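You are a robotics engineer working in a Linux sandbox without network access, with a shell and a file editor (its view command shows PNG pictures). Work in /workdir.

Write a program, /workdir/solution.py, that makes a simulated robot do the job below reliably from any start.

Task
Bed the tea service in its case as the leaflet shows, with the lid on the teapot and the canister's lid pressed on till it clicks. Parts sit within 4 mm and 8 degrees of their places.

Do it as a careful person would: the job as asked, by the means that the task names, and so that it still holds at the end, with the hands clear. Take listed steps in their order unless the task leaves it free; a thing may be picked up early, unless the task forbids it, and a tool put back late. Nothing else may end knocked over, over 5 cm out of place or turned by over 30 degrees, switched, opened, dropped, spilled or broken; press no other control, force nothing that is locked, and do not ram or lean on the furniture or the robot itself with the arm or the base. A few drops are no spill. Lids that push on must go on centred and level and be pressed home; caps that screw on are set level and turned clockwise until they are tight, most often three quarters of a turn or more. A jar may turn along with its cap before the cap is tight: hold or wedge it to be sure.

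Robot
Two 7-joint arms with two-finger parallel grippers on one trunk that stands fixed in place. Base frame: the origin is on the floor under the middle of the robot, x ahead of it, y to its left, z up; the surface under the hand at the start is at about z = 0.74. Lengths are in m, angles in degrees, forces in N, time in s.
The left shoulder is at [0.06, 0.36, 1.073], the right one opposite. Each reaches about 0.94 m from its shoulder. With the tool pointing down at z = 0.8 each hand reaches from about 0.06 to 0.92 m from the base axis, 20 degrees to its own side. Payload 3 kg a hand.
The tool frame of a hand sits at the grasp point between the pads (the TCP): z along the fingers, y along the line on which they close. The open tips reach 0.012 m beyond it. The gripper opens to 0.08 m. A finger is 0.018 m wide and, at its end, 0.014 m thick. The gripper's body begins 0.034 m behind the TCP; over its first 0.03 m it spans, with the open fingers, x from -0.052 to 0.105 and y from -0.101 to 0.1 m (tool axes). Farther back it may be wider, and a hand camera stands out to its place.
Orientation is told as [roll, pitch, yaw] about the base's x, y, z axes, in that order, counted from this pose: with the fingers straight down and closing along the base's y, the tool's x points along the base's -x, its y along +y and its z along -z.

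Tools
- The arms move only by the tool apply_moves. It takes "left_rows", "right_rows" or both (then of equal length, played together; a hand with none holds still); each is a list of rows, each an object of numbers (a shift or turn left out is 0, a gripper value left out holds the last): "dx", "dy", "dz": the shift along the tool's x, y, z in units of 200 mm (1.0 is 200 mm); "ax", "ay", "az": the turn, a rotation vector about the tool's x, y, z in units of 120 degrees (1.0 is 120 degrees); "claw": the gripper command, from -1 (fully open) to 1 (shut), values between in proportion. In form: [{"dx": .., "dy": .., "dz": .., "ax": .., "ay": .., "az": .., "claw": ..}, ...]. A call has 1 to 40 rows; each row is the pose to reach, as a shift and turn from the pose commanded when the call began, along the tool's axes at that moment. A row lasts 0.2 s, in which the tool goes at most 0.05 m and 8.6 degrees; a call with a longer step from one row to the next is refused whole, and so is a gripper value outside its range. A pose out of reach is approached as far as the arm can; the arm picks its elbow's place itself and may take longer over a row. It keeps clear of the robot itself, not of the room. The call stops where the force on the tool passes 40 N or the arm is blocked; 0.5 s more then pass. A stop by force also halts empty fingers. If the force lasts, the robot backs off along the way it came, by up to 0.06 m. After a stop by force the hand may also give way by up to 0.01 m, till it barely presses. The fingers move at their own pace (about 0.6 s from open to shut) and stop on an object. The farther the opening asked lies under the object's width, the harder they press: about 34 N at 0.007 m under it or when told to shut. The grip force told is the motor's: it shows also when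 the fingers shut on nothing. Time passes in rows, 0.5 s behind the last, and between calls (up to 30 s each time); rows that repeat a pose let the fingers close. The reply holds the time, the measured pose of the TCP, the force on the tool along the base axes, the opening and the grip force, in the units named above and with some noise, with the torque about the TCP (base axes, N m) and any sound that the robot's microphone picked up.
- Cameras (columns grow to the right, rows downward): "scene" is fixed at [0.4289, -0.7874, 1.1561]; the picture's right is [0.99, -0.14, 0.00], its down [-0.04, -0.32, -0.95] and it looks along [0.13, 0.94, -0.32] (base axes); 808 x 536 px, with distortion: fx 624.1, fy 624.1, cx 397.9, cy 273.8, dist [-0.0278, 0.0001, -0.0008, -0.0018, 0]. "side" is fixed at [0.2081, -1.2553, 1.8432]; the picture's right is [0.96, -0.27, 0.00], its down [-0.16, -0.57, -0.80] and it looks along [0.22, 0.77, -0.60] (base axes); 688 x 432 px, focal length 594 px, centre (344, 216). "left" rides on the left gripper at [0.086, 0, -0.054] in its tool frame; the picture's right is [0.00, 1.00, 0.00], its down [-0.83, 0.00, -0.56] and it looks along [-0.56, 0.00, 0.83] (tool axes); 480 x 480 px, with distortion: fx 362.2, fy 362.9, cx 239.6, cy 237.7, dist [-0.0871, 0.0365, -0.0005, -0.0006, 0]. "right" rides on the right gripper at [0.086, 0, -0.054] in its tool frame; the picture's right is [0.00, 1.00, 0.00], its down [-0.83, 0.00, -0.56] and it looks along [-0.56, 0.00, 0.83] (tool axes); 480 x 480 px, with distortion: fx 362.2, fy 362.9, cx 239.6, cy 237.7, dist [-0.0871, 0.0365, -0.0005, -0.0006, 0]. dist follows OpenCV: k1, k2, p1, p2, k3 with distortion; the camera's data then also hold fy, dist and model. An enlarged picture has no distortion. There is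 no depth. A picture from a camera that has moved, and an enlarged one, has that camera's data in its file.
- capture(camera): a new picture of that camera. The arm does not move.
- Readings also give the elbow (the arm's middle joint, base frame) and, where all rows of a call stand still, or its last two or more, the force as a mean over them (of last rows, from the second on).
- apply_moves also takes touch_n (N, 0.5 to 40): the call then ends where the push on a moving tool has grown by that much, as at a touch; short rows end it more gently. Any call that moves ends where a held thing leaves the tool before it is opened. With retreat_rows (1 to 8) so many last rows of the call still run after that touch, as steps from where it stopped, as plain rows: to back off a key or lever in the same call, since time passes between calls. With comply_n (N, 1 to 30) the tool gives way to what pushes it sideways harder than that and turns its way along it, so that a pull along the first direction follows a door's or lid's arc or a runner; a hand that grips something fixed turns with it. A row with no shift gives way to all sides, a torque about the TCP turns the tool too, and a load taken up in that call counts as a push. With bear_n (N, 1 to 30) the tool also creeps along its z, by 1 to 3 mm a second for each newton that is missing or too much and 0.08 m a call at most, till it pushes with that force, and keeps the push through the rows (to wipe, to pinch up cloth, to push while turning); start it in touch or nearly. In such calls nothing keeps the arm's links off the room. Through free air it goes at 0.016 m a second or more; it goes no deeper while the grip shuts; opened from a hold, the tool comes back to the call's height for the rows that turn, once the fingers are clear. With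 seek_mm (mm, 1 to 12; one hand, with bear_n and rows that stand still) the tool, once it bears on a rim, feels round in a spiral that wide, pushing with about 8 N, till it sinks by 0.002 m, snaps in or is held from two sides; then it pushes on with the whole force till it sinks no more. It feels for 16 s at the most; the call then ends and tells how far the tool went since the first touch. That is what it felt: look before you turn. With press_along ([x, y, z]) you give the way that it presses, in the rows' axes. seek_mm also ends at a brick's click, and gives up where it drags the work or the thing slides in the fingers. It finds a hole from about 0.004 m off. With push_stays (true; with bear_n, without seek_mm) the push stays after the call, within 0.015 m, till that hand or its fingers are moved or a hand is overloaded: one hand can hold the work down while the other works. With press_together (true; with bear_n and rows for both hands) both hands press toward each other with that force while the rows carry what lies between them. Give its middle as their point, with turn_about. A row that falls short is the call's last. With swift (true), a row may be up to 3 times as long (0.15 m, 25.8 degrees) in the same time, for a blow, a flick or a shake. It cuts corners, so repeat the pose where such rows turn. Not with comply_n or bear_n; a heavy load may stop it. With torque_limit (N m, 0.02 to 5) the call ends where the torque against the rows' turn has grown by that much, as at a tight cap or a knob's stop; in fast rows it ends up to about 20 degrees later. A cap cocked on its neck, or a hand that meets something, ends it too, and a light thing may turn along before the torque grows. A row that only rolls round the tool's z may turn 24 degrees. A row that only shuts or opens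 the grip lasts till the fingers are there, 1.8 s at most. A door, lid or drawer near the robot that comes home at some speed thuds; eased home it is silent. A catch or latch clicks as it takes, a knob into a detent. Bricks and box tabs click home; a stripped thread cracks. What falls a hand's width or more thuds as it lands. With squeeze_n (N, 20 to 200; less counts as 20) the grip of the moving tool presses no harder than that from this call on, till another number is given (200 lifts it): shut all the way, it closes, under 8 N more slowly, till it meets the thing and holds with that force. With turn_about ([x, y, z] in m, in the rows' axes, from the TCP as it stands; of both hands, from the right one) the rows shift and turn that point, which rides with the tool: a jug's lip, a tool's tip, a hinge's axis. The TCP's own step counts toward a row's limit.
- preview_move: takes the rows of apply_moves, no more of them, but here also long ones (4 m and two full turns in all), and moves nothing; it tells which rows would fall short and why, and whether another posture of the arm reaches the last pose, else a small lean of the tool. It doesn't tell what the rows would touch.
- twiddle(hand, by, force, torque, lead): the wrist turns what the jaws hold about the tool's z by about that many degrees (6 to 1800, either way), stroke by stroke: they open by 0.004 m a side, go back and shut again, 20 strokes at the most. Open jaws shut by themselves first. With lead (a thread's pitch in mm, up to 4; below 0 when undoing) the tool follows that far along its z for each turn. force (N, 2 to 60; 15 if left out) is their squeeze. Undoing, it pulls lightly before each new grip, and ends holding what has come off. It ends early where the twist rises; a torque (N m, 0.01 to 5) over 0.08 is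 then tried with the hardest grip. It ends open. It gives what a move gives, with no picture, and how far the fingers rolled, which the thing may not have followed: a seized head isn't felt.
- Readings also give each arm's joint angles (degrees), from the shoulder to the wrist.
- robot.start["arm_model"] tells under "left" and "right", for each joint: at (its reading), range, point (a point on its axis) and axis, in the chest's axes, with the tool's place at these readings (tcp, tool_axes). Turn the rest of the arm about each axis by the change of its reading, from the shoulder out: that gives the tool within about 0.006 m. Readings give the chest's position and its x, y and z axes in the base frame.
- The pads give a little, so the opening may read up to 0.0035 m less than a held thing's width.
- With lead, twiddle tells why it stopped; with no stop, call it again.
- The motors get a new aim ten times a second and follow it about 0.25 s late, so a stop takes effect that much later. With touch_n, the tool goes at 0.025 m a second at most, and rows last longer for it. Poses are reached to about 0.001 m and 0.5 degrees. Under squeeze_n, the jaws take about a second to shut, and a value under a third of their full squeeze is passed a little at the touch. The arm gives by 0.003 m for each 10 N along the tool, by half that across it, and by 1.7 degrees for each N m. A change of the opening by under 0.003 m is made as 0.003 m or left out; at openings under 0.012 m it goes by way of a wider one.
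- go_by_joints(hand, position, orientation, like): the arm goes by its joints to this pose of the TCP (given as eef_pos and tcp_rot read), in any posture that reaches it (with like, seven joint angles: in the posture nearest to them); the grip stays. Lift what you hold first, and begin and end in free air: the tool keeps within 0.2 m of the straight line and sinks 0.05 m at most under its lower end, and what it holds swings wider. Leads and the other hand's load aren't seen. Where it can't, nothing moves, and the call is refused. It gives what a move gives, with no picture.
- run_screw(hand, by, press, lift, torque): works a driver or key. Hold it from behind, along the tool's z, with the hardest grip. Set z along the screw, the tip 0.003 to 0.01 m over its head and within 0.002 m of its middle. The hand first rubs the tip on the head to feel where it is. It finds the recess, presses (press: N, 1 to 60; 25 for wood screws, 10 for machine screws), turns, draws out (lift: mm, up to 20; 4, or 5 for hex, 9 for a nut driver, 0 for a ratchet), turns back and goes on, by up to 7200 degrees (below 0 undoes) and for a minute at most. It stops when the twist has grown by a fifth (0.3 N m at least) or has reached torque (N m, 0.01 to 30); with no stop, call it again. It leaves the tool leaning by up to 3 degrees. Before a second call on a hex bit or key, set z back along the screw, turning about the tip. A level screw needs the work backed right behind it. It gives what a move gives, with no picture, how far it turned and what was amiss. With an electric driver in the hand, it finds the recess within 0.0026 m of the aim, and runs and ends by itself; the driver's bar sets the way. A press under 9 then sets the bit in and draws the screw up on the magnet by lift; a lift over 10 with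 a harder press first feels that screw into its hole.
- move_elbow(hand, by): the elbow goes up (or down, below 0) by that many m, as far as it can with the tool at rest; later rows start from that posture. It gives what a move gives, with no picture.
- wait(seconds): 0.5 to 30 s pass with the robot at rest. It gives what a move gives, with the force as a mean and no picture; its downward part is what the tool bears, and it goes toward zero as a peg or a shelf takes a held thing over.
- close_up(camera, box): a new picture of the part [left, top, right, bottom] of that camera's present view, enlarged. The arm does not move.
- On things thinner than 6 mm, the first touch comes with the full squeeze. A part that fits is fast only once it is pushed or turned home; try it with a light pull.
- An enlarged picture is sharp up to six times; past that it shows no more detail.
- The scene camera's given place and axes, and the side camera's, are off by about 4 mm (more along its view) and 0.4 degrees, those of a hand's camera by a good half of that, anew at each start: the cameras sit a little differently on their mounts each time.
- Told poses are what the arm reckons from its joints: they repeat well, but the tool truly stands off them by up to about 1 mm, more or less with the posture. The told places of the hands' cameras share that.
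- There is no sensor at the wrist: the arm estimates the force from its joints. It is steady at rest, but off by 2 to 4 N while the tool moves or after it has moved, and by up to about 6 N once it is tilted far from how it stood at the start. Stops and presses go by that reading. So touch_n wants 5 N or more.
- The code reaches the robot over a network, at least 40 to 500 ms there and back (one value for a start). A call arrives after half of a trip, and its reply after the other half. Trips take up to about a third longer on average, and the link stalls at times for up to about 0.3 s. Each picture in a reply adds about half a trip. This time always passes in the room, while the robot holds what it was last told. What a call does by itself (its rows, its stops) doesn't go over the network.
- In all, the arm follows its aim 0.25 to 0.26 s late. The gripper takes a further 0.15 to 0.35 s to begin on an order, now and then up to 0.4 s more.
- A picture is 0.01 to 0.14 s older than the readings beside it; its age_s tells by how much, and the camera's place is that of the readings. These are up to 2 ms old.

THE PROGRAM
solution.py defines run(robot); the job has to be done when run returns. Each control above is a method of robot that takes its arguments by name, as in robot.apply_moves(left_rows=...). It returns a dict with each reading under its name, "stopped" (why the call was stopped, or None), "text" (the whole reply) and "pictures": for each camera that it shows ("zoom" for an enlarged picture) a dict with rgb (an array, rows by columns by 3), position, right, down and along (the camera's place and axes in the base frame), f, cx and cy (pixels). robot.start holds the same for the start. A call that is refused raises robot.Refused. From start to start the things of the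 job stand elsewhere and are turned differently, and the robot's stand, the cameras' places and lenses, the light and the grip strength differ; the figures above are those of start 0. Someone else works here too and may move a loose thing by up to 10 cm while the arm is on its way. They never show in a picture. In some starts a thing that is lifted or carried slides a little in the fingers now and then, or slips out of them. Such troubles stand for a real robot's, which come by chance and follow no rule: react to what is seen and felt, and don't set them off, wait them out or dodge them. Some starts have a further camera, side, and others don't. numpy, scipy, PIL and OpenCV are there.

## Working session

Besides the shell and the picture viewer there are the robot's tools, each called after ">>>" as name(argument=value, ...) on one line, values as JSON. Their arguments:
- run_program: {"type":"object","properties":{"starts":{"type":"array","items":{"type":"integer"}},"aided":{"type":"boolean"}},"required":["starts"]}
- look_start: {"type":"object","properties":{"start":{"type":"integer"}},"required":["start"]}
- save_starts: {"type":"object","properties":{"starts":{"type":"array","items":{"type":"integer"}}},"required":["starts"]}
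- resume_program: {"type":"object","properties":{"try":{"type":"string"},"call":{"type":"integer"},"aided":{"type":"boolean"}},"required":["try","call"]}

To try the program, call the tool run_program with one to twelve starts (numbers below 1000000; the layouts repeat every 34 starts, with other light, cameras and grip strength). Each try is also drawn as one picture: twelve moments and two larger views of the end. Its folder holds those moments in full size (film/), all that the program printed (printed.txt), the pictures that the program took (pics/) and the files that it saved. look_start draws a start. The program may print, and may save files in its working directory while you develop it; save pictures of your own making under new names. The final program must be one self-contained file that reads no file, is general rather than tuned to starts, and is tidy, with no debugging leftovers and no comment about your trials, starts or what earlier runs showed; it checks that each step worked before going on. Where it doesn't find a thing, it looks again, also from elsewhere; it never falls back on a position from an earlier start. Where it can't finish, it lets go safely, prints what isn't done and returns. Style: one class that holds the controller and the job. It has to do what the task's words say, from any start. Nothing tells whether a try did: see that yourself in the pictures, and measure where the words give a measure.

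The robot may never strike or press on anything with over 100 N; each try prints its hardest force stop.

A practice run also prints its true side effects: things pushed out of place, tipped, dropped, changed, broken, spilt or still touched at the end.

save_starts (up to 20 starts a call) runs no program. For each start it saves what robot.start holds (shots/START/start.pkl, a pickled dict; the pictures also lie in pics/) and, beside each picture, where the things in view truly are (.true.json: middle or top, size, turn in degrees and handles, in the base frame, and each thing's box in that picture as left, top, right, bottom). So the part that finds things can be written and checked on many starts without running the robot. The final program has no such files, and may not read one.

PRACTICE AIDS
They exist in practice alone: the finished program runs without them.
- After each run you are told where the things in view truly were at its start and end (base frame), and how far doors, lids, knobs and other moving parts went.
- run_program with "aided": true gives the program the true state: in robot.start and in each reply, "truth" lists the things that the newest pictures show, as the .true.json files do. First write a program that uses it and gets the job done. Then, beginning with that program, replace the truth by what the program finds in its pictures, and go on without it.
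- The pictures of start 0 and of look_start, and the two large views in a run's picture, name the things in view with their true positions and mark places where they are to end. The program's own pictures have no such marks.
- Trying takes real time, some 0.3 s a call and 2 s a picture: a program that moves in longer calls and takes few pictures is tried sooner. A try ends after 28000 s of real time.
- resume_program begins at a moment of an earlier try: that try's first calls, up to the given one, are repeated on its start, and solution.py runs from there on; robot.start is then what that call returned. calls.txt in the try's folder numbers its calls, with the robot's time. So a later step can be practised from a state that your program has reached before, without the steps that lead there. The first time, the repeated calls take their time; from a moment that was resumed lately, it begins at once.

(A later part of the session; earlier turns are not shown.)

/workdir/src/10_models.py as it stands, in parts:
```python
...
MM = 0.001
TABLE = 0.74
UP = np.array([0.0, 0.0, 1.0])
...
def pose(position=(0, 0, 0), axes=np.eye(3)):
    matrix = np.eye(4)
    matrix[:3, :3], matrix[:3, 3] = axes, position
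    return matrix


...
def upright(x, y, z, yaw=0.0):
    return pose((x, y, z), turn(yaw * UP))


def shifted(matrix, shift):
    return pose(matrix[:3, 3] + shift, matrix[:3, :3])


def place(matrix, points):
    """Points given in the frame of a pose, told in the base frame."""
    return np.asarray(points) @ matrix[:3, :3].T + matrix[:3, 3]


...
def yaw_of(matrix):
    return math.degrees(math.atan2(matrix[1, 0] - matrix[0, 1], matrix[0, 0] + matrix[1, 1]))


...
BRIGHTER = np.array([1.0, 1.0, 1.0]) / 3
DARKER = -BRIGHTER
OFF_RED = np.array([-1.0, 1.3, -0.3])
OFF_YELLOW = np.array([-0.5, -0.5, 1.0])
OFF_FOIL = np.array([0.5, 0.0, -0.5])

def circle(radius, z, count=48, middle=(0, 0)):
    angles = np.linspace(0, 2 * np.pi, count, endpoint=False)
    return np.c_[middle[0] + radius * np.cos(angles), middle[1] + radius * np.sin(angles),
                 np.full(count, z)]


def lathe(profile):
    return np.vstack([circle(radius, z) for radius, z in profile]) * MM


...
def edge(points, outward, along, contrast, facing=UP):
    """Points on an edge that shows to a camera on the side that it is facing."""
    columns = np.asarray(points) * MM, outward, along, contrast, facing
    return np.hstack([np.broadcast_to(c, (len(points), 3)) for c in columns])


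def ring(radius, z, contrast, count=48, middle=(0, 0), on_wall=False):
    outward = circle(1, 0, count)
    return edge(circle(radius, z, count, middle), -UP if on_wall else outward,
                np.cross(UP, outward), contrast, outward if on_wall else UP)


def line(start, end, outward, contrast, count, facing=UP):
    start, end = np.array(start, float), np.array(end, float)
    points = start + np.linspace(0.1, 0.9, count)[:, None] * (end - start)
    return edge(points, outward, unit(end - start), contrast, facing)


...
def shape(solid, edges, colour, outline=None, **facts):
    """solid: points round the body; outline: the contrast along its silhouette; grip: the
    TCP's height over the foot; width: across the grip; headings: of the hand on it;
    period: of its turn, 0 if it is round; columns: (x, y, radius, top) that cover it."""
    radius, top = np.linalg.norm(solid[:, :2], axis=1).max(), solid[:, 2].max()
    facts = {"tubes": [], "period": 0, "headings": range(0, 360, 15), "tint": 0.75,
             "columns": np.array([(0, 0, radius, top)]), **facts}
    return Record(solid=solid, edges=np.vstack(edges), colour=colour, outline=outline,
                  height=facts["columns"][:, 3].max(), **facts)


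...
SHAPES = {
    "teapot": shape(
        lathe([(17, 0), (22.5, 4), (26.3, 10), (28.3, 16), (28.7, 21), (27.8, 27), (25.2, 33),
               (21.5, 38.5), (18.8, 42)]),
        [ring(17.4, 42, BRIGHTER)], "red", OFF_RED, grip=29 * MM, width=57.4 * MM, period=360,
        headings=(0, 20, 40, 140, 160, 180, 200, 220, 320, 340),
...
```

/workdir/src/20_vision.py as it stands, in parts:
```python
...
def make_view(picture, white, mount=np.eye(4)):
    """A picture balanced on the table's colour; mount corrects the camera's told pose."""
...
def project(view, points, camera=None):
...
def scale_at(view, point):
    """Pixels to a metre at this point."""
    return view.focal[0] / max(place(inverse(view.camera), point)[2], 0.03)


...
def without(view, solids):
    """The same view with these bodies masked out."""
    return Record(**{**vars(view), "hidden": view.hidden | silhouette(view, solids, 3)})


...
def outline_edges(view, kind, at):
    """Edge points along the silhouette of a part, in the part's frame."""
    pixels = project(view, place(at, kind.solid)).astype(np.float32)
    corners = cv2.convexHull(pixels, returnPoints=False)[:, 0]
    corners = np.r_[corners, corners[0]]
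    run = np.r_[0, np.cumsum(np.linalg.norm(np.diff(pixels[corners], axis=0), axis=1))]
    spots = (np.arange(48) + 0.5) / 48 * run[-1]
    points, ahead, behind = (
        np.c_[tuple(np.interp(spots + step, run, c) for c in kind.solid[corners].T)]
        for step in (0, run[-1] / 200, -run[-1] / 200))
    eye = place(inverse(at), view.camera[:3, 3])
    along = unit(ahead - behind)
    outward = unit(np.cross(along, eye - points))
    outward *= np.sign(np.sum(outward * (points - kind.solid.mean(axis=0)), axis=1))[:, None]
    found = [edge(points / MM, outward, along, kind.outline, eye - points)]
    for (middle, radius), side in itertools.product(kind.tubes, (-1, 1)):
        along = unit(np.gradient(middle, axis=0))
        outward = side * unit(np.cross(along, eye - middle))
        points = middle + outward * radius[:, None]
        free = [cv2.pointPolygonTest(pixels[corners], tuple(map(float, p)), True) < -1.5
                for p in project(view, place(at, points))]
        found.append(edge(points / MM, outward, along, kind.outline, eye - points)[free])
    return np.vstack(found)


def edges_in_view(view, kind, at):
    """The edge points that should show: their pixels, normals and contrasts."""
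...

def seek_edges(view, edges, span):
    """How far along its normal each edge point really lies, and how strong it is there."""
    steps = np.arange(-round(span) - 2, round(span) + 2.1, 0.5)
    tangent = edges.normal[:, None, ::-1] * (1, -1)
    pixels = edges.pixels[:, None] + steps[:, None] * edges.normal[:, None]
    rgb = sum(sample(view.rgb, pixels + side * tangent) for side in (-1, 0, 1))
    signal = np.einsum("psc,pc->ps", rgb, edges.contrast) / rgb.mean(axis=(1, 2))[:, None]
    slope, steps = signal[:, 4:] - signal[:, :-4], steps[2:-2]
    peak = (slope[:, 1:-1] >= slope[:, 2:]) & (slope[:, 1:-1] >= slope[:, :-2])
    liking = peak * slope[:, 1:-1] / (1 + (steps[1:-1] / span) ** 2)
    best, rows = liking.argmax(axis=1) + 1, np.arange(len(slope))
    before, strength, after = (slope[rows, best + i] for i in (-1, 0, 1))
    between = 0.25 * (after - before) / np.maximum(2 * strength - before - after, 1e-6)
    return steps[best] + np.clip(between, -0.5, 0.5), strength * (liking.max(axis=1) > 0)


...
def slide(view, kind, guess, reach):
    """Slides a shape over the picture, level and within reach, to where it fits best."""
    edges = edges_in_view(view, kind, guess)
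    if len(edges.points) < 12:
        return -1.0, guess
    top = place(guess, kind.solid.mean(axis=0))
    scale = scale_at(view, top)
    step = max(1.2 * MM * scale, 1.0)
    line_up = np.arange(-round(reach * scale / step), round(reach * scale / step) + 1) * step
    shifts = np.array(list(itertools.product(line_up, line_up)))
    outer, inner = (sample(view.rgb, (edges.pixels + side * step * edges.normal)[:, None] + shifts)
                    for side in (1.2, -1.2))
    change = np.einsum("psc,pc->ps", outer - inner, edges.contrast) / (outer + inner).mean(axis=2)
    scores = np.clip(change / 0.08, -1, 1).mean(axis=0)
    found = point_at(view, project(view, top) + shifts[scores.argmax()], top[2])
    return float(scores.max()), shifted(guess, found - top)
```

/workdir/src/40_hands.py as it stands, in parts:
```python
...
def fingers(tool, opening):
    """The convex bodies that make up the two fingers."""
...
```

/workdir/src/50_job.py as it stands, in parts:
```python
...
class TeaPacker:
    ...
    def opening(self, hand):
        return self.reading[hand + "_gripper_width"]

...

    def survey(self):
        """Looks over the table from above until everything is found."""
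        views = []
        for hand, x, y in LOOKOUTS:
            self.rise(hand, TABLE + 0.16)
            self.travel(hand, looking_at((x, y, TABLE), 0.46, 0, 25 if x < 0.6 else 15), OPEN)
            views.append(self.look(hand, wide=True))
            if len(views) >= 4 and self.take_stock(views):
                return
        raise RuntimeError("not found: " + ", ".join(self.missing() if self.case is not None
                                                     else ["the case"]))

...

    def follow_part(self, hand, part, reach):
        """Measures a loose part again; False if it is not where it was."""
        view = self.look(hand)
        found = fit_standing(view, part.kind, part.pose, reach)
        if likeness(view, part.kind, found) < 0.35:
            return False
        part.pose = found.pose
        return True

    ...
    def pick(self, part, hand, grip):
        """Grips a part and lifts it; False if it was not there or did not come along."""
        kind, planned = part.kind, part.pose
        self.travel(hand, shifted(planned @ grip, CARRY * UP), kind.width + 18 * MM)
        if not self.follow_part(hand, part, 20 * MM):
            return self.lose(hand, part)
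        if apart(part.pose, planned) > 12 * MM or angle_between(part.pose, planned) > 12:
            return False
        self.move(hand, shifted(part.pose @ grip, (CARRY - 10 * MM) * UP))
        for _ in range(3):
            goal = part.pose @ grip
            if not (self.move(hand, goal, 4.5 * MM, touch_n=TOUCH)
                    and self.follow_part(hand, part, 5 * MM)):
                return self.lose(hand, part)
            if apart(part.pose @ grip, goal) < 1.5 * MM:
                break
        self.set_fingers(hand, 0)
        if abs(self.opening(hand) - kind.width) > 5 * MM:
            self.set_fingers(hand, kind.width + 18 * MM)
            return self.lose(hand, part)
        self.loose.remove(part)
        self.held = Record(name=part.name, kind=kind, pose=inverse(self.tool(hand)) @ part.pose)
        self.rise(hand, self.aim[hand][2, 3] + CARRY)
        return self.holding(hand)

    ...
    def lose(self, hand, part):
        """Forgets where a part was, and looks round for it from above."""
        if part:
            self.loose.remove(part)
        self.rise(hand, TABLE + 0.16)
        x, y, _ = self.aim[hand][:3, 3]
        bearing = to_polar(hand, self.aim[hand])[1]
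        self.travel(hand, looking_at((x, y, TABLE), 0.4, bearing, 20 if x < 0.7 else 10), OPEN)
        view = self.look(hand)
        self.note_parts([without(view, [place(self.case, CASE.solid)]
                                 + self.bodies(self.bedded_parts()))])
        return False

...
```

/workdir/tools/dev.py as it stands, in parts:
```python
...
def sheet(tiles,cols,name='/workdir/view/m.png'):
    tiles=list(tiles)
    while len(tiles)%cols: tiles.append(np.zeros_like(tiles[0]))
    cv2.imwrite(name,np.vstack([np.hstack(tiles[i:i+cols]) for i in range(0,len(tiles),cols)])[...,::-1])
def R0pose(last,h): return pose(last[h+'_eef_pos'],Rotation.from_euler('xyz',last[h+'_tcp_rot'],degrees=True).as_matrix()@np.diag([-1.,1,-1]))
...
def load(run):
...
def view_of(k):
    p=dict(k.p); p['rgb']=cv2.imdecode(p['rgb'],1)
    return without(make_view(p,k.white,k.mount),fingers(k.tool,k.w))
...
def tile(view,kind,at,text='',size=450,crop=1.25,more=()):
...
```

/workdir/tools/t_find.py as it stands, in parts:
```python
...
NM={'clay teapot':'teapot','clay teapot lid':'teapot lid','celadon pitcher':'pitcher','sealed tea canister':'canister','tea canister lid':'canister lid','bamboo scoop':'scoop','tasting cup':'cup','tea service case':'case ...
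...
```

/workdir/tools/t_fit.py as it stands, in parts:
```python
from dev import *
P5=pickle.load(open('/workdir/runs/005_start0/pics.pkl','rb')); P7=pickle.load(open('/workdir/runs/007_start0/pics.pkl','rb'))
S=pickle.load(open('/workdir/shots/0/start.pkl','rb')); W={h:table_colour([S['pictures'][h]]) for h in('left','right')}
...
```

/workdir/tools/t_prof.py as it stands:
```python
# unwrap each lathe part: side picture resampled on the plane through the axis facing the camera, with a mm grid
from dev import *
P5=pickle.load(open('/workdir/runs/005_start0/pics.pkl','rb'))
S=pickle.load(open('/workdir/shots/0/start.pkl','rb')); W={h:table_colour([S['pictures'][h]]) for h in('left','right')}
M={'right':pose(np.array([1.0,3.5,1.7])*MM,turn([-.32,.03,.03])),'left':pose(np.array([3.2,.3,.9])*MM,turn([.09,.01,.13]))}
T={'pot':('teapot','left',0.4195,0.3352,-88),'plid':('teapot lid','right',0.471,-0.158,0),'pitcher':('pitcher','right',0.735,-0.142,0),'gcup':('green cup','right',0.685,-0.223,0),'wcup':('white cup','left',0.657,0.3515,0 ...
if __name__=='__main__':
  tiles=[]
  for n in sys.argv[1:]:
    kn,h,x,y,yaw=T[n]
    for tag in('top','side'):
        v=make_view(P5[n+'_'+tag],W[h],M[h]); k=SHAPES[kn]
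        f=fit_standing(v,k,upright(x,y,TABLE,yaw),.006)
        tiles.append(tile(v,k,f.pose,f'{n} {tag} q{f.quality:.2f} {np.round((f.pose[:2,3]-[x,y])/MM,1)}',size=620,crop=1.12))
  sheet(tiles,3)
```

View /workdir/view/m.png

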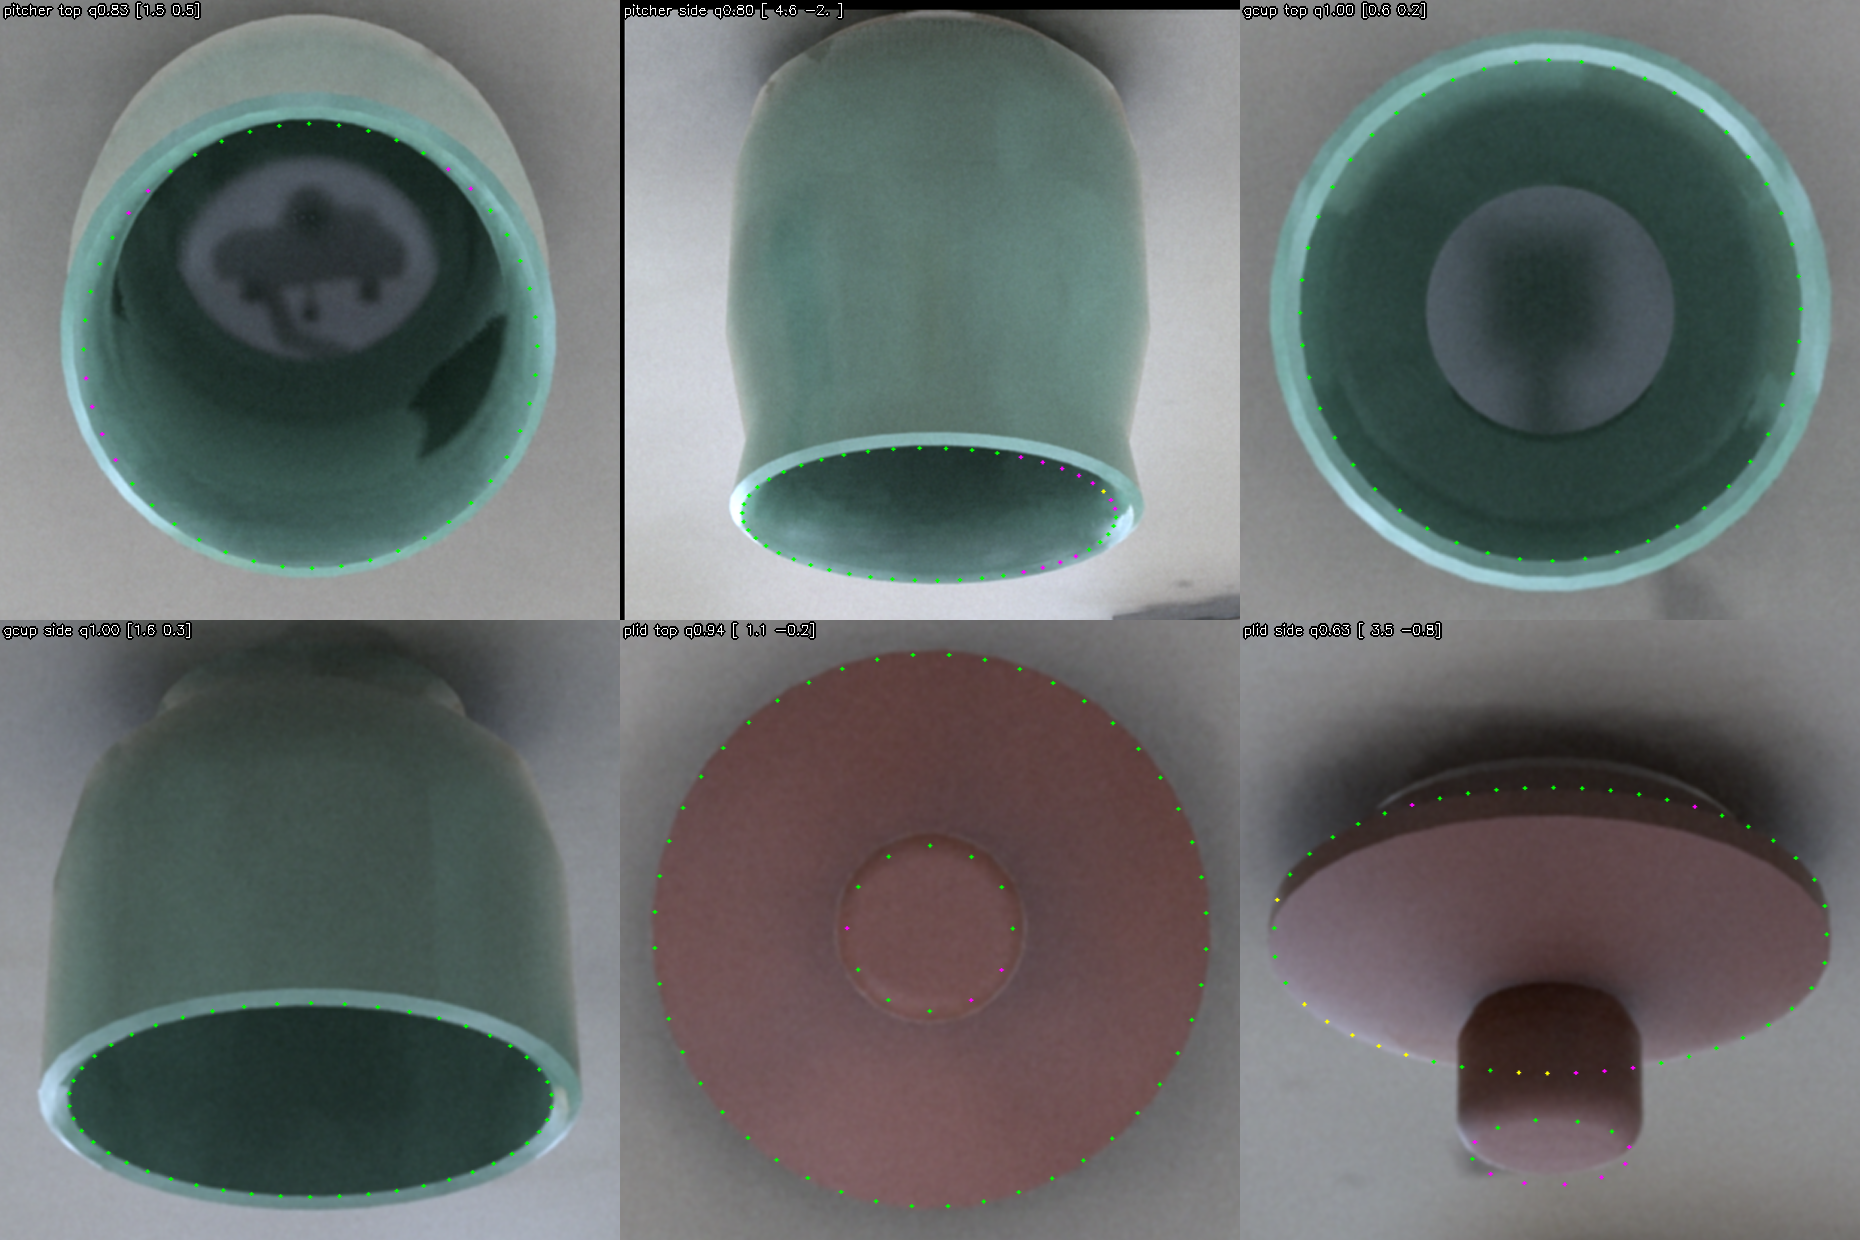

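```bash
cd /workdir; python - <<'E'
s=open('src/20_vision.py').read()
s=s.replace('''    found = [edge(points / MM, outward, along, kind.outline, eye - points)]
''','''    found = [edge(points / MM, outward, along, kind.outline, eye - points)[points[:, 2] < kind.belly]]
''')
s=s.replace('''    signal = np.einsum("psc,pc->ps", rgb, edges.contrast) / rgb.mean(axis=(1, 2))[:, None]
    slope, steps = signal[:, 4:] - signal[:, :-4], steps[2:-2]
''','''    slope = contrast_of((rgb[:, 4:] - rgb[:, :-4]) / rgb.mean(axis=(1, 2))[:, None, None], edges)
    steps = steps[2:-2]
''')
s=s.replace('''def seek_edges(''','''def contrast_of(change, edges):
    """How much of the contrast that each edge point expects lies in these changes of colour."""
    either = 0.7 * np.linalg.norm(change - 0.4 * change.mean(axis=2, keepdims=True), axis=2)
    return np.where(edges.contrast.any(axis=1)[:, None],
                    np.einsum("psc,pc->ps", change, edges.contrast), either)


def seek_edges(''')
s=s.replace('''    change = np.einsum("psc,pc->ps", outer - inner, edges.contrast) / (outer + inner).mean(axis=2)
''','''    change = contrast_of((outer - inner) / (outer + inner).mean(axis=2, keepdims=True), edges)
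''')
open('src/20_vision.py','w').write(s)
s=open('src/10_models.py').read()
s=s.replace('''OFF_YELLOW = np.array([-0.5, -0.5, 1.0])
OFF_FOIL = np.array([0.5, 0.0, -0.5])''','''OFF_YELLOW = EITHER = OFF_FOIL = np.zeros(3)''')
s=s.replace('"tint": 0.75,','"tint": 0.75, "belly": top,')
s=s.replace('''def ring(radius, z, contrast, count=48, middle=(0, 0), on_wall=False):
    outward = circle(1, 0, count)
    return edge(circle(radius, z, count, middle), -UP if on_wall else outward,
                np.cross(UP, outward), contrast, outward if on_wall else UP)
''','''def ring(radius, z, contrast, count=48, middle=(0, 0), slope=0):
    """A round edge on a face that slopes outward by this many degrees."""
    radial, sin, cos = circle(1, 0, count), math.sin(math.radians(slope)), math.cos(math.radians(slope))
    return edge(circle(radius, z, count, middle), cos * radial - sin * UP, np.cross(UP, radial),
                contrast, sin * radial + cos * UP)
''')
open('src/10_models.py','w').write(s)
s=open('src/50_job.py').read()
s=s.replace('self.loose.remove(part)','self.forget(part)')
s=s.replace('''    def survey(self):''','''    def forget(self, part):
        self.loose = [other for other in self.loose if other is not part]

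    def survey(self):''')
s=s.replace('''        if part:
            self.forget(part)
''','''        self.forget(part)
''')
open('src/50_job.py','w').write(s)
E
cd tools; cat > t_opt.py <<'E'
from dev import *
from t_prof import P5,W,M,T
from t_find import NM
P7=pickle.load(open('/workdir/runs/007_start0/pics.pkl','rb'))
def B_pot(p):
    zs=(0,4,10,16,21,27,33,38.5); k=SHAPES['teapot']
    return shape(lathe(list(zip(p[:8],zs))+[(p[8],p[10])]),[ring(p[9],p[10],BRIGHTER)],'red',OFF_RED,grip=.029,period=360,tubes=k.tubes)
def B_pitcher(p):
    return shape(lathe(list(zip(p[:5],(0,4,12,20,29)))+[(p[5],p[6])]),[ring(p[7],p[8],BRIGHTER),ring(p[5],p[6],EITHER)],'green',EITHER,grip=.042,belly=.03)
def B_cup(p):
    return shape(lathe(list(zip(p[:5],(0,7,13,19,26)))+[(p[5],p[6])]),[ring(p[7],p[8],BRIGHTER),ring(p[5],p[6],EITHER)],'green',EITHER,grip=.034,belly=.03)
def B_can(p):
    return shape(lathe([(p[0],0),(p[1],1),(p[1],p[2]),(p[3],p[4])]),[ring(p[3],p[4],EITHER)]+[ring(p[1],z,s*OFF_RED,24,slope=90) for z,s in zip(p[5:9],(1,-1,1,-1))],'red',OFF_RED,grip=.042,belly=p[2]*MM+1e-4)
def B_clid(p):
    return shape(lathe([(p[0],p[1]),(p[0],p[2]),(p[3],p[4])]),[ring(p[0],p[2],DARKER,slope=80)],'yellow',EITHER,grip=.0145)
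def B_plid(p):
    return shape(lathe([(p[0],p[1]),(p[0],p[2]),(p[3],p[4]),(p[3]-1,p[4]+1)]),[ring(p[0],p[2],DARKER,slope=80)],'red',EITHER,grip=.0255)
def B_scoop(p):
    arc=np.radians(np.linspace(-103,103,15)); solid=[(p[0]*math.sin(a),y,p[1]-p[0]*math.cos(a)) for a in arc for y in(-p[2],p[2])]; E=[]
    for s in(-1,1): E+=[line((s*p[3],-40,p[4]),(s*p[3],40,p[4]),(s,0,0),BRIGHTER,16),line((s*p[5],-40,p[6]),(s*p[5],40,p[6]),(0,0,-1),DARKER,12,(s,0,0))]
    return shape(np.array(solid)*MM,E,'yellow',EITHER,grip=.0205,period=180)
MOD={'teapot':(B_pot,[18,23.5,27.3,29,29,28,25.5,21.7,18.8,17.4,42]),'pitcher':(B_pitcher,[17,21.5,23.8,24.7,24.9,23.7,55,21.4,54.8]),
 'cup':(B_cup,[12.5,17.2,19.8,20.8,21.1,21.3,34.2,19.1,34.2]),'canister':(B_can,[23,24,42,20.2,51.3,37.5,36.3,5.5,4.3]),'canister lid':(B_clid,[24.3,0,11.8,23.1,13]),
 'teapot lid':(B_plid,[20,5,7.5,6.3,22]),'scoop':(B_scoop,[13,13,40,9.7,15.4,12.6,16])}
def data(name,runs):
    D=[]
    for n,(kn,h,x,y,yaw) in T.items():
        if not(kn==name or(name=='cup' and 'cup' in kn)): continue
        V=[make_view(P5[n+'_'+t],W[h],M[h]) for t in('top','side')]
        for t in('hover','pre')[:1 if n=='plid' else 2]:
            p=P7[n+'_'+t]; V.append(without(make_view(p,W[h],M[h]),fingers(R0pose(p['last'],h),p['last'][h+'_gripper_width'])))
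        for v in V: D.append((v,upright(x,y,TABLE,yaw)))
    for r in runs:
        L,K=load(r)
        for k in K.values():
            F=[f for f in k.fits if f.spread[2]==1.0 and(f.name==name or(name=='cup' and 'cup' in f.name))]
            if F and k.ctx=='follow_part':
                f=max(F,key=lambda f:f.q); t=[t for t in k.truth if NM.get(t['name'])==name]
                t=[t for t in t if np.hypot(*(f.pose[:2,3]-t['centre'][:2]))<.008]
                if t: D.append((view_of(k),upright(*t[0]['centre'][:2],TABLE,t[0]['yaw'] if name=='teapot' else yaw_of(f.pose))))
    return D
if __name__=='__main__':
  tiles=[]
  for name in sys.argv[2:]:
    B,p0=MOD[name]; p0=np.array(p0,float); D=data(name,eval(sys.argv[1])); p=p0.copy(); off=np.zeros((len(D),4))
    def at(i,o): return shifted(D[i][1],o[:3]*MM)@upright(0,0,0,o[3])
    for it,span in enumerate((2,1.5,1.2,1,1,.8,.8,.8)):
        k=B(p); n=len(p); H=np.zeros((n+4*len(D),)*2); g=np.zeros(len(H)); ks=[B(p+.02*e) for e in np.eye(n)]
        for i,(v,_) in enumerate(D):
            A=at(i,off[i]); e=edges_in_view(v,k,A); sc=scale_at(v,place(A,k.grip*UP))*MM; o,s=seek_edges(v,e,max(2,span*sc)); J=np.zeros((len(o),len(H)))
            for j,kk in enumerate(ks):
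                e2=edges_in_view(v,kk,A); d=np.linalg.norm(e.points[:,None]-e2.points[None],axis=2)+.01*(1-e.normal@e2.normal.T)+1*(np.abs(e.contrast[:,None]-e2.contrast[None]).sum(2)>0); m=d.argmin(1)
                J[:,j]=np.clip(np.sum((e2.pixels[m]-e.pixels)*e.normal,1)/.02,-2*sc,2*sc)*(d.min(1)<.4*MM)
            for j in range(4): J[:,n+4*i+j]=np.sum((project(v,place(at(i,off[i]+.01*np.eye(4)[j]),e.points))-e.pixels)*e.normal,1)/.01
            w=np.clip(s/.08,0,1)*(s>.02)/(1+(o/(sc*span*.35))**2)**2/(sc*.6)**2
            H+=J.T*w@J; g+=J.T@(w*o)
        pr=np.r_[np.full(n,1/1.0**2),np.tile([1/.7**2,1/.7**2,1/.4**2,1 if k.period else 1e4],len(D))]
        st=np.linalg.solve(H+np.diag(pr),g-pr*np.r_[p-p0,off.ravel()]); p+=st[:n]; off+=st[n:].reshape(-1,4)
    print(name,p.round(1).tolist(),'sd',np.sqrt(np.diag(np.linalg.inv(H+np.diag(pr)))[:n]).round(1).tolist()); print('  off mean',off.mean(0).round(1),'rms',off.std(0).round(1))
    for i in(0,1,len(D)-2,len(D)-1): tiles.append(tile(D[i][0],B(p),at(i,off[i]),name,crop=1.12))
  sheet(tiles,4)
E
python t_opt.py [9] teapot pitcher cup canister
```

```text
teapot [18.0, 23.5, 27.7, 28.9, 29.6, 28.7, 26.9, 23.2, 18.8, 17.4, 42.4] sd [1.0, 0.5, 0.2, 0.4, 0.1, 0.2, 0.2, 0.3, 1.0, 0.0, 0.2]
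  off mean [ 0.2 -0.   0.1 -0.3] rms [0.4 0.4 0.2 0.3]
pitcher [17.3, 22.4, 24.7, 25.1, 25.0, 23.4, 56.4, 21.0, 55.1] sd [0.7, 0.2, 0.2, 0.2, 0.2, 0.1, 0.2, 0.1, 0.2]
  off mean [ 0.1 -0.2  0.  -0. ] rms [0.1 0.2 0.2 0. ]
cup [12.9, 18.5, 20.4, 21.2, 21.1, 21.5, 35.1, 19.2, 35.1] sd [0.3, 0.2, 0.1, 0.1, 1.0, 0.0, 0.2, 0.0, 0.2]
  off mean [ 0.1 -0.1  0.  -0. ] rms [0.5 0.3 0.1 0. ]
canister [23.2, 24.1, 42.2, 20.5, 50.5, 39.1, 37.7, 6.9, 5.1] sd [0.4, 0.1, 0.6, 0.1, 0.2, 0.2, 0.3, 0.3, 0.4]
  off mean [ 0.  -0.4  0.1 -0. ] rms [0.3 0.2 0.2 0. ]
```

View /workdir/view/m.png

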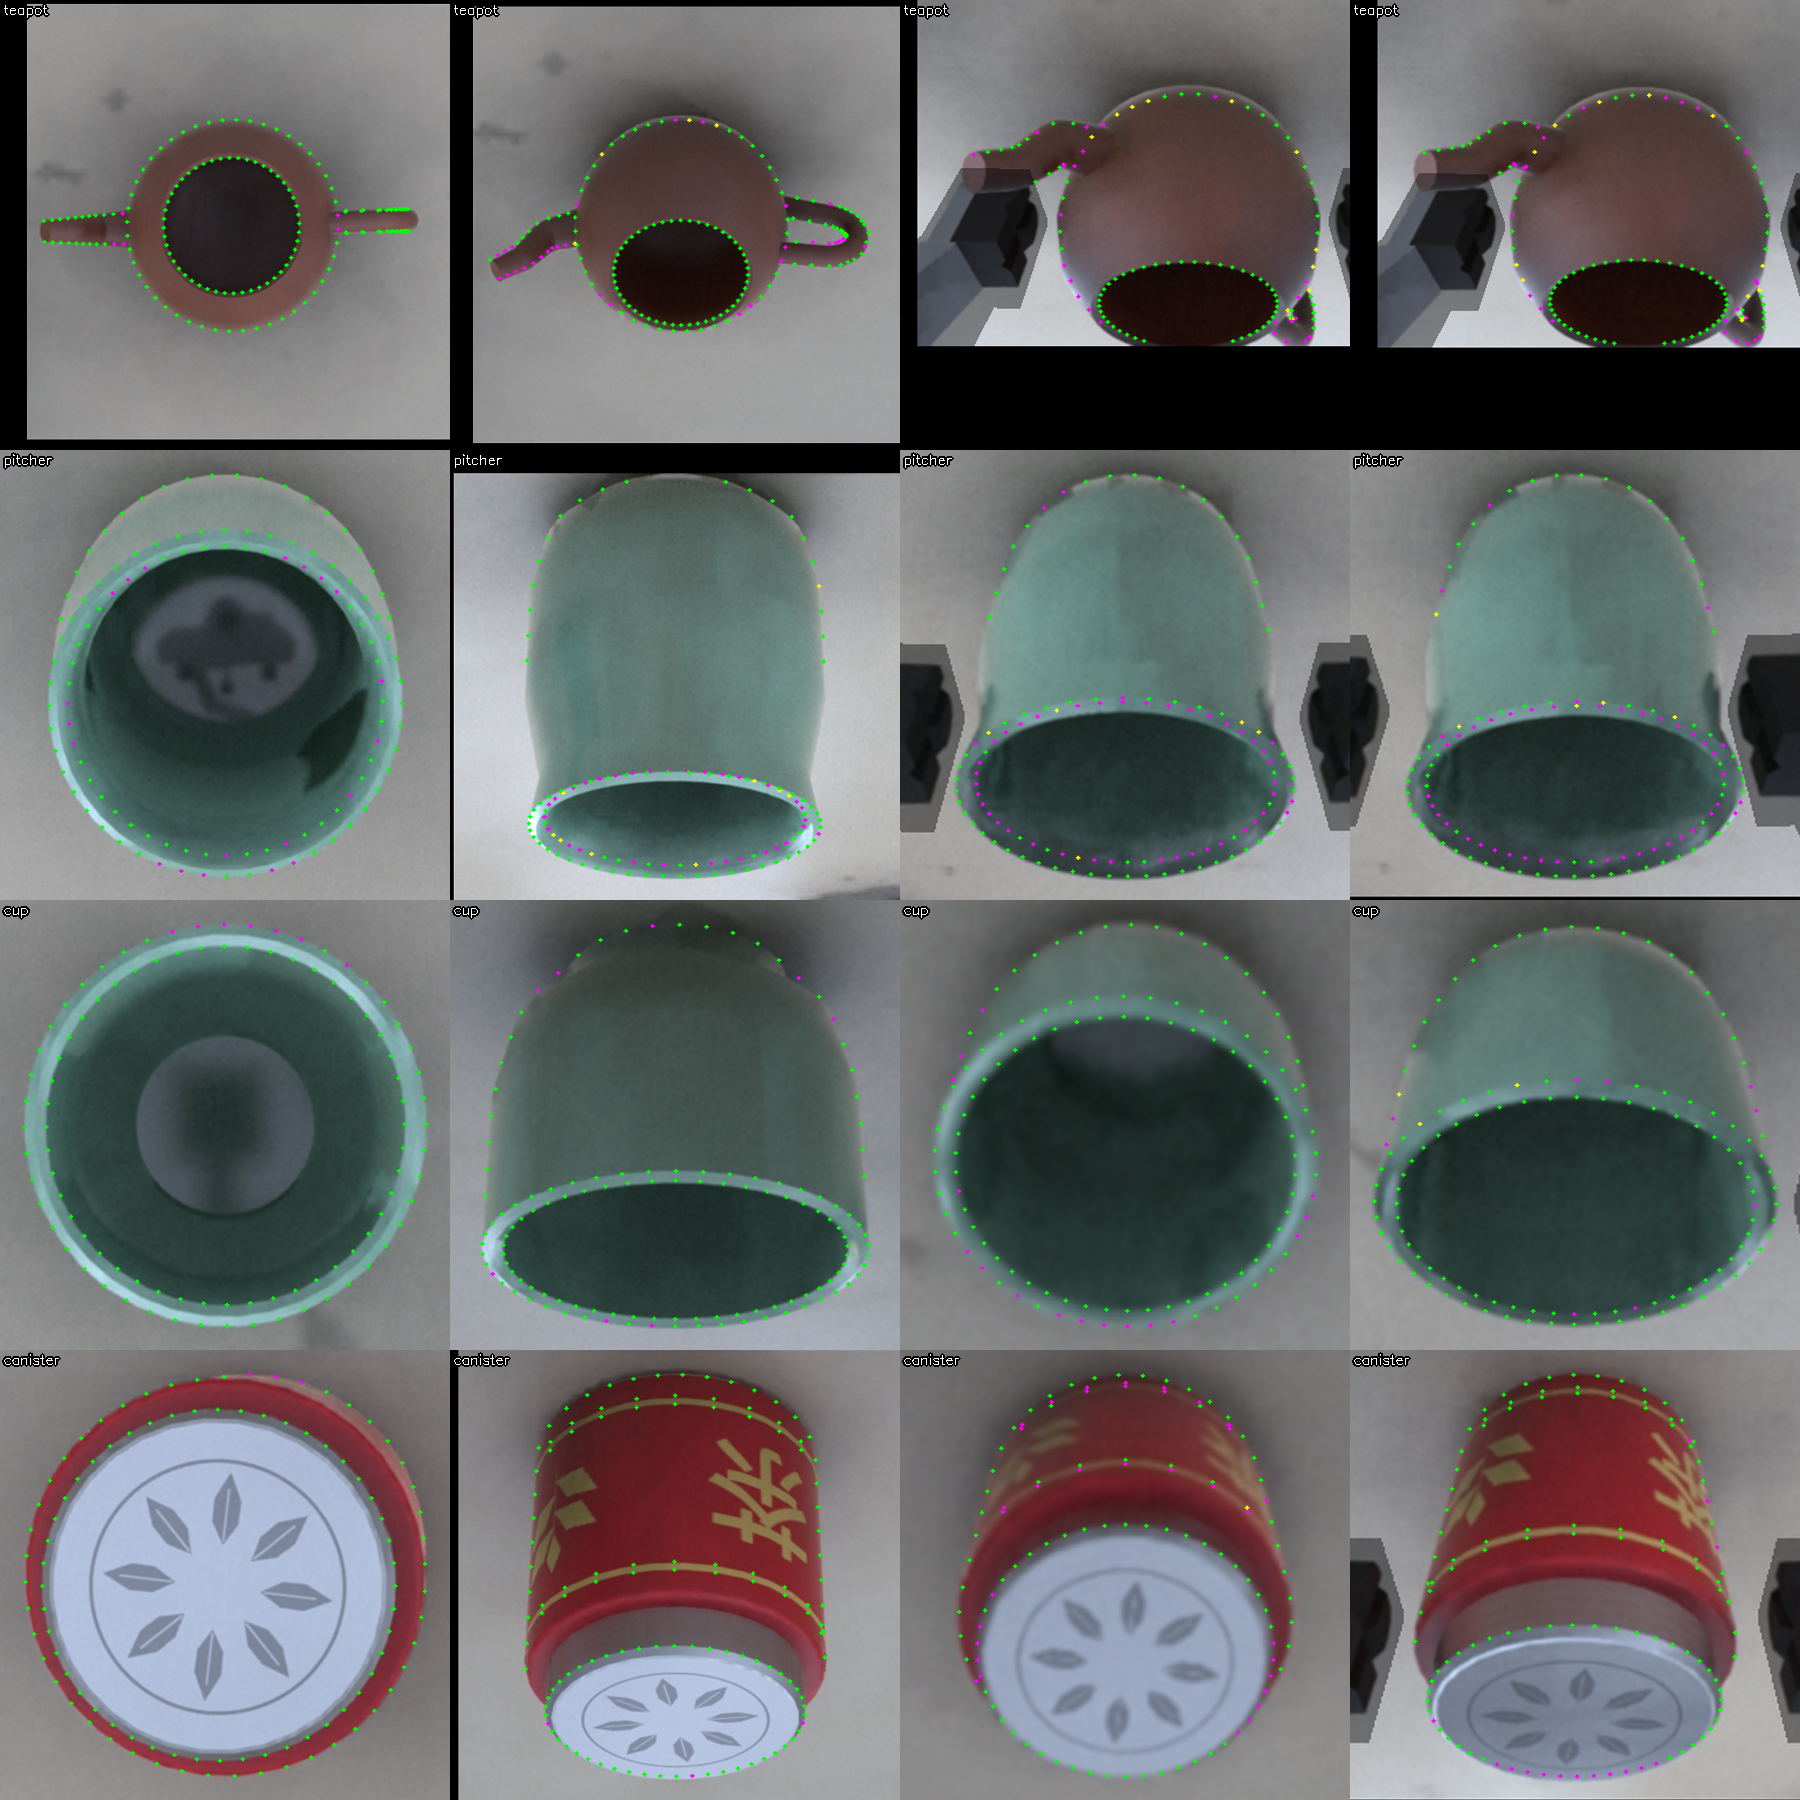

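```bash
cd /workdir/tools; sed -i "s/\[17,21.5,23.8,24.7,24.9,23.7,55,21.4,54.8\]/[17.3,22.4,24.7,25.1,25,23.5,56.3,21.8,56.5]/; s/\[ring(p\[7\],p\[8\],BRIGHTER),ring(p\[5\],p\[6\],EITHER)\],'green',EITHER,grip=.042/[ring(p[7],p[8],BRIGHTER,slope=50),ring(p[5],p[6],EITHER)],'green',EITHER,grip=.042/; s/name,crop=1.12/name,size=380,crop=1.12/" t_opt.py; python t_opt.py [9] pitcher "canister lid" "teapot lid" scoop
```

```text
pitcher [17.4, 22.5, 24.7, 25.2, 25.0, 23.5, 56.5, 22.2, 57.4] sd [0.7, 0.2, 0.2, 0.2, 0.2, 0.1, 0.2, 0.1, 0.2]
  off mean [ 0.2 -0.2  0.  -0. ] rms [0.1 0.2 0.1 0. ]
canister lid [23.9, 0.0, 12.0, 23.1, 13.0] sd [0.1, 0.3, 0.3, 1.0, 1.0]
  off mean [ 0.1 -0.3  0.   0. ] rms [0.3 0.2 0.1 0. ]
teapot lid [20.0, 5.6, 7.7, 6.2, 21.9] sd [0.1, 0.4, 0.4, 0.8, 0.8]
  off mean [ 0.6 -0.1  0.  -0. ] rms [0.3 0.2 0.  0. ]
scoop [13.1, 11.7, 39.9, 9.0, 16.2, 12.4, 16.4] sd [0.1, 0.4, 0.3, 0.1, 0.4, 0.9, 0.6]
  off mean [ 0.3 -0.1 -0.  -0.2] rms [0.2 0.2 0.  0. ]
```

View /workdir/view/m.png

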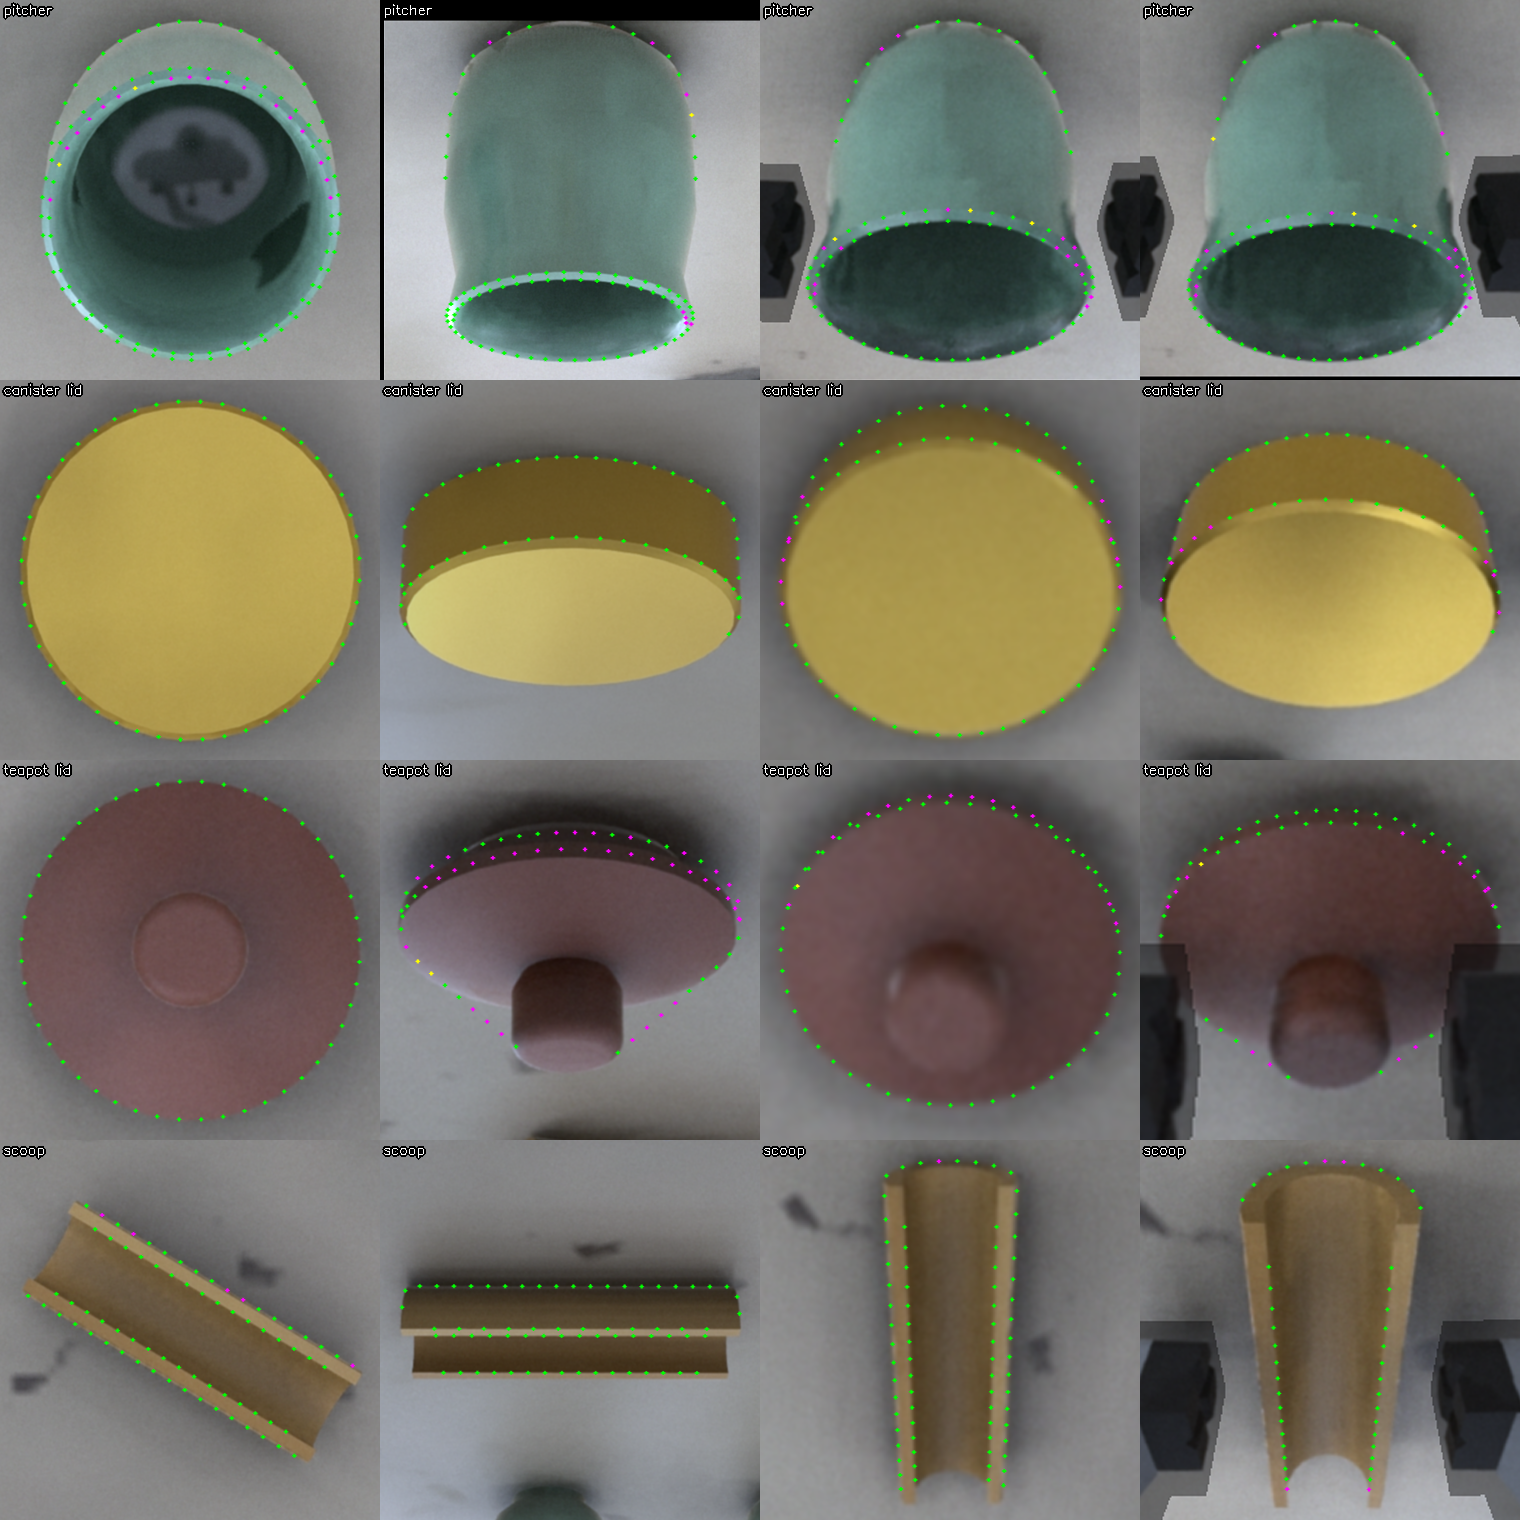

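```bash
cd /workdir/tools; sed -i 's/"belly": top,/"belly": math.inf,/' ../src/10_models.py; python - <<'E'
s=open('t_opt.py').read()
a=s.index('def B_plid'); b=s.index('MOD=')
s=s[:a]+'''def B_plid(p):
    return shape(lathe([(p[0],p[1]),(p[0],p[2]),(6.3,22)]),[ring(p[0],p[2],DARKER,slope=80),ring(p[3],p[4],EITHER,16,slope=80)],'red',EITHER,grip=.0255,belly=.0095)
def B_scoop(p):
    arc=np.radians(np.linspace(-103,103,15)); solid=[(13*math.sin(a),y,13-13*math.cos(a)) for a in arc for y in(-40,40)]; E=[]
    for s in(-1,1):
        E+=[line((s*p[0],-40,p[1]),(s*p[0],40,p[1]),(s,0,0),BRIGHTER,14),line((s*p[2],-40,p[3]),(s*p[2],40,p[3]),(s,0,0),EITHER,14)]
        E+=[line((e*9.5,s*p[4],p[1]),(e*12,s*p[4],p[1]),(0,s,0),EITHER,3) for e in(-1,1)]
        a=np.radians(np.linspace(-60,60,9)); rad=np.c_[np.sin(a),0*a,-np.cos(a)]
        E+=[edge((0,s*p[4],p[5])+p[6]*rad,(0,s,0),np.cross(rad,(0,1,0)),EITHER,-rad)]
    return shape(np.array(solid)*MM,E,'yellow',None,grip=.0205,period=180)
'''+s[b:]
s=s.replace("[20,5,7.5,6.3,22]","[20,6.3,8.7,5.3,12.5]").replace("[13,13,40,9.7,15.4,12.6,16]","[9,16.2,12.5,16.3,40,13,9.5]")
open('t_opt.py','w').write(s)
E
python t_opt.py [9] "teapot lid" scoop; python t_opt.py [9] "canister lid" >/dev/null; python t_opt.py [9] "teapot lid" scoop > /dev/null
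```

```text
teapot lid [20.0, 6.3, 8.4, 5.5, 13.3] sd [0.1, 0.4, 0.3, 0.2, 0.4]
  off mean [ 0.6 -0.4  0.  -0. ] rms [0.2 0.2 0.1 0. ]
scoop [9.0, 16.3, 12.3, 16.3, 40.0, 12.8, 9.7] sd [0.1, 0.3, 0.1, 0.4, 0.1, 0.6, 0.5]
  off mean [ 0.3 -0.  -0.  -0.2] rms [0.2 0.2 0.1 0. ]
```

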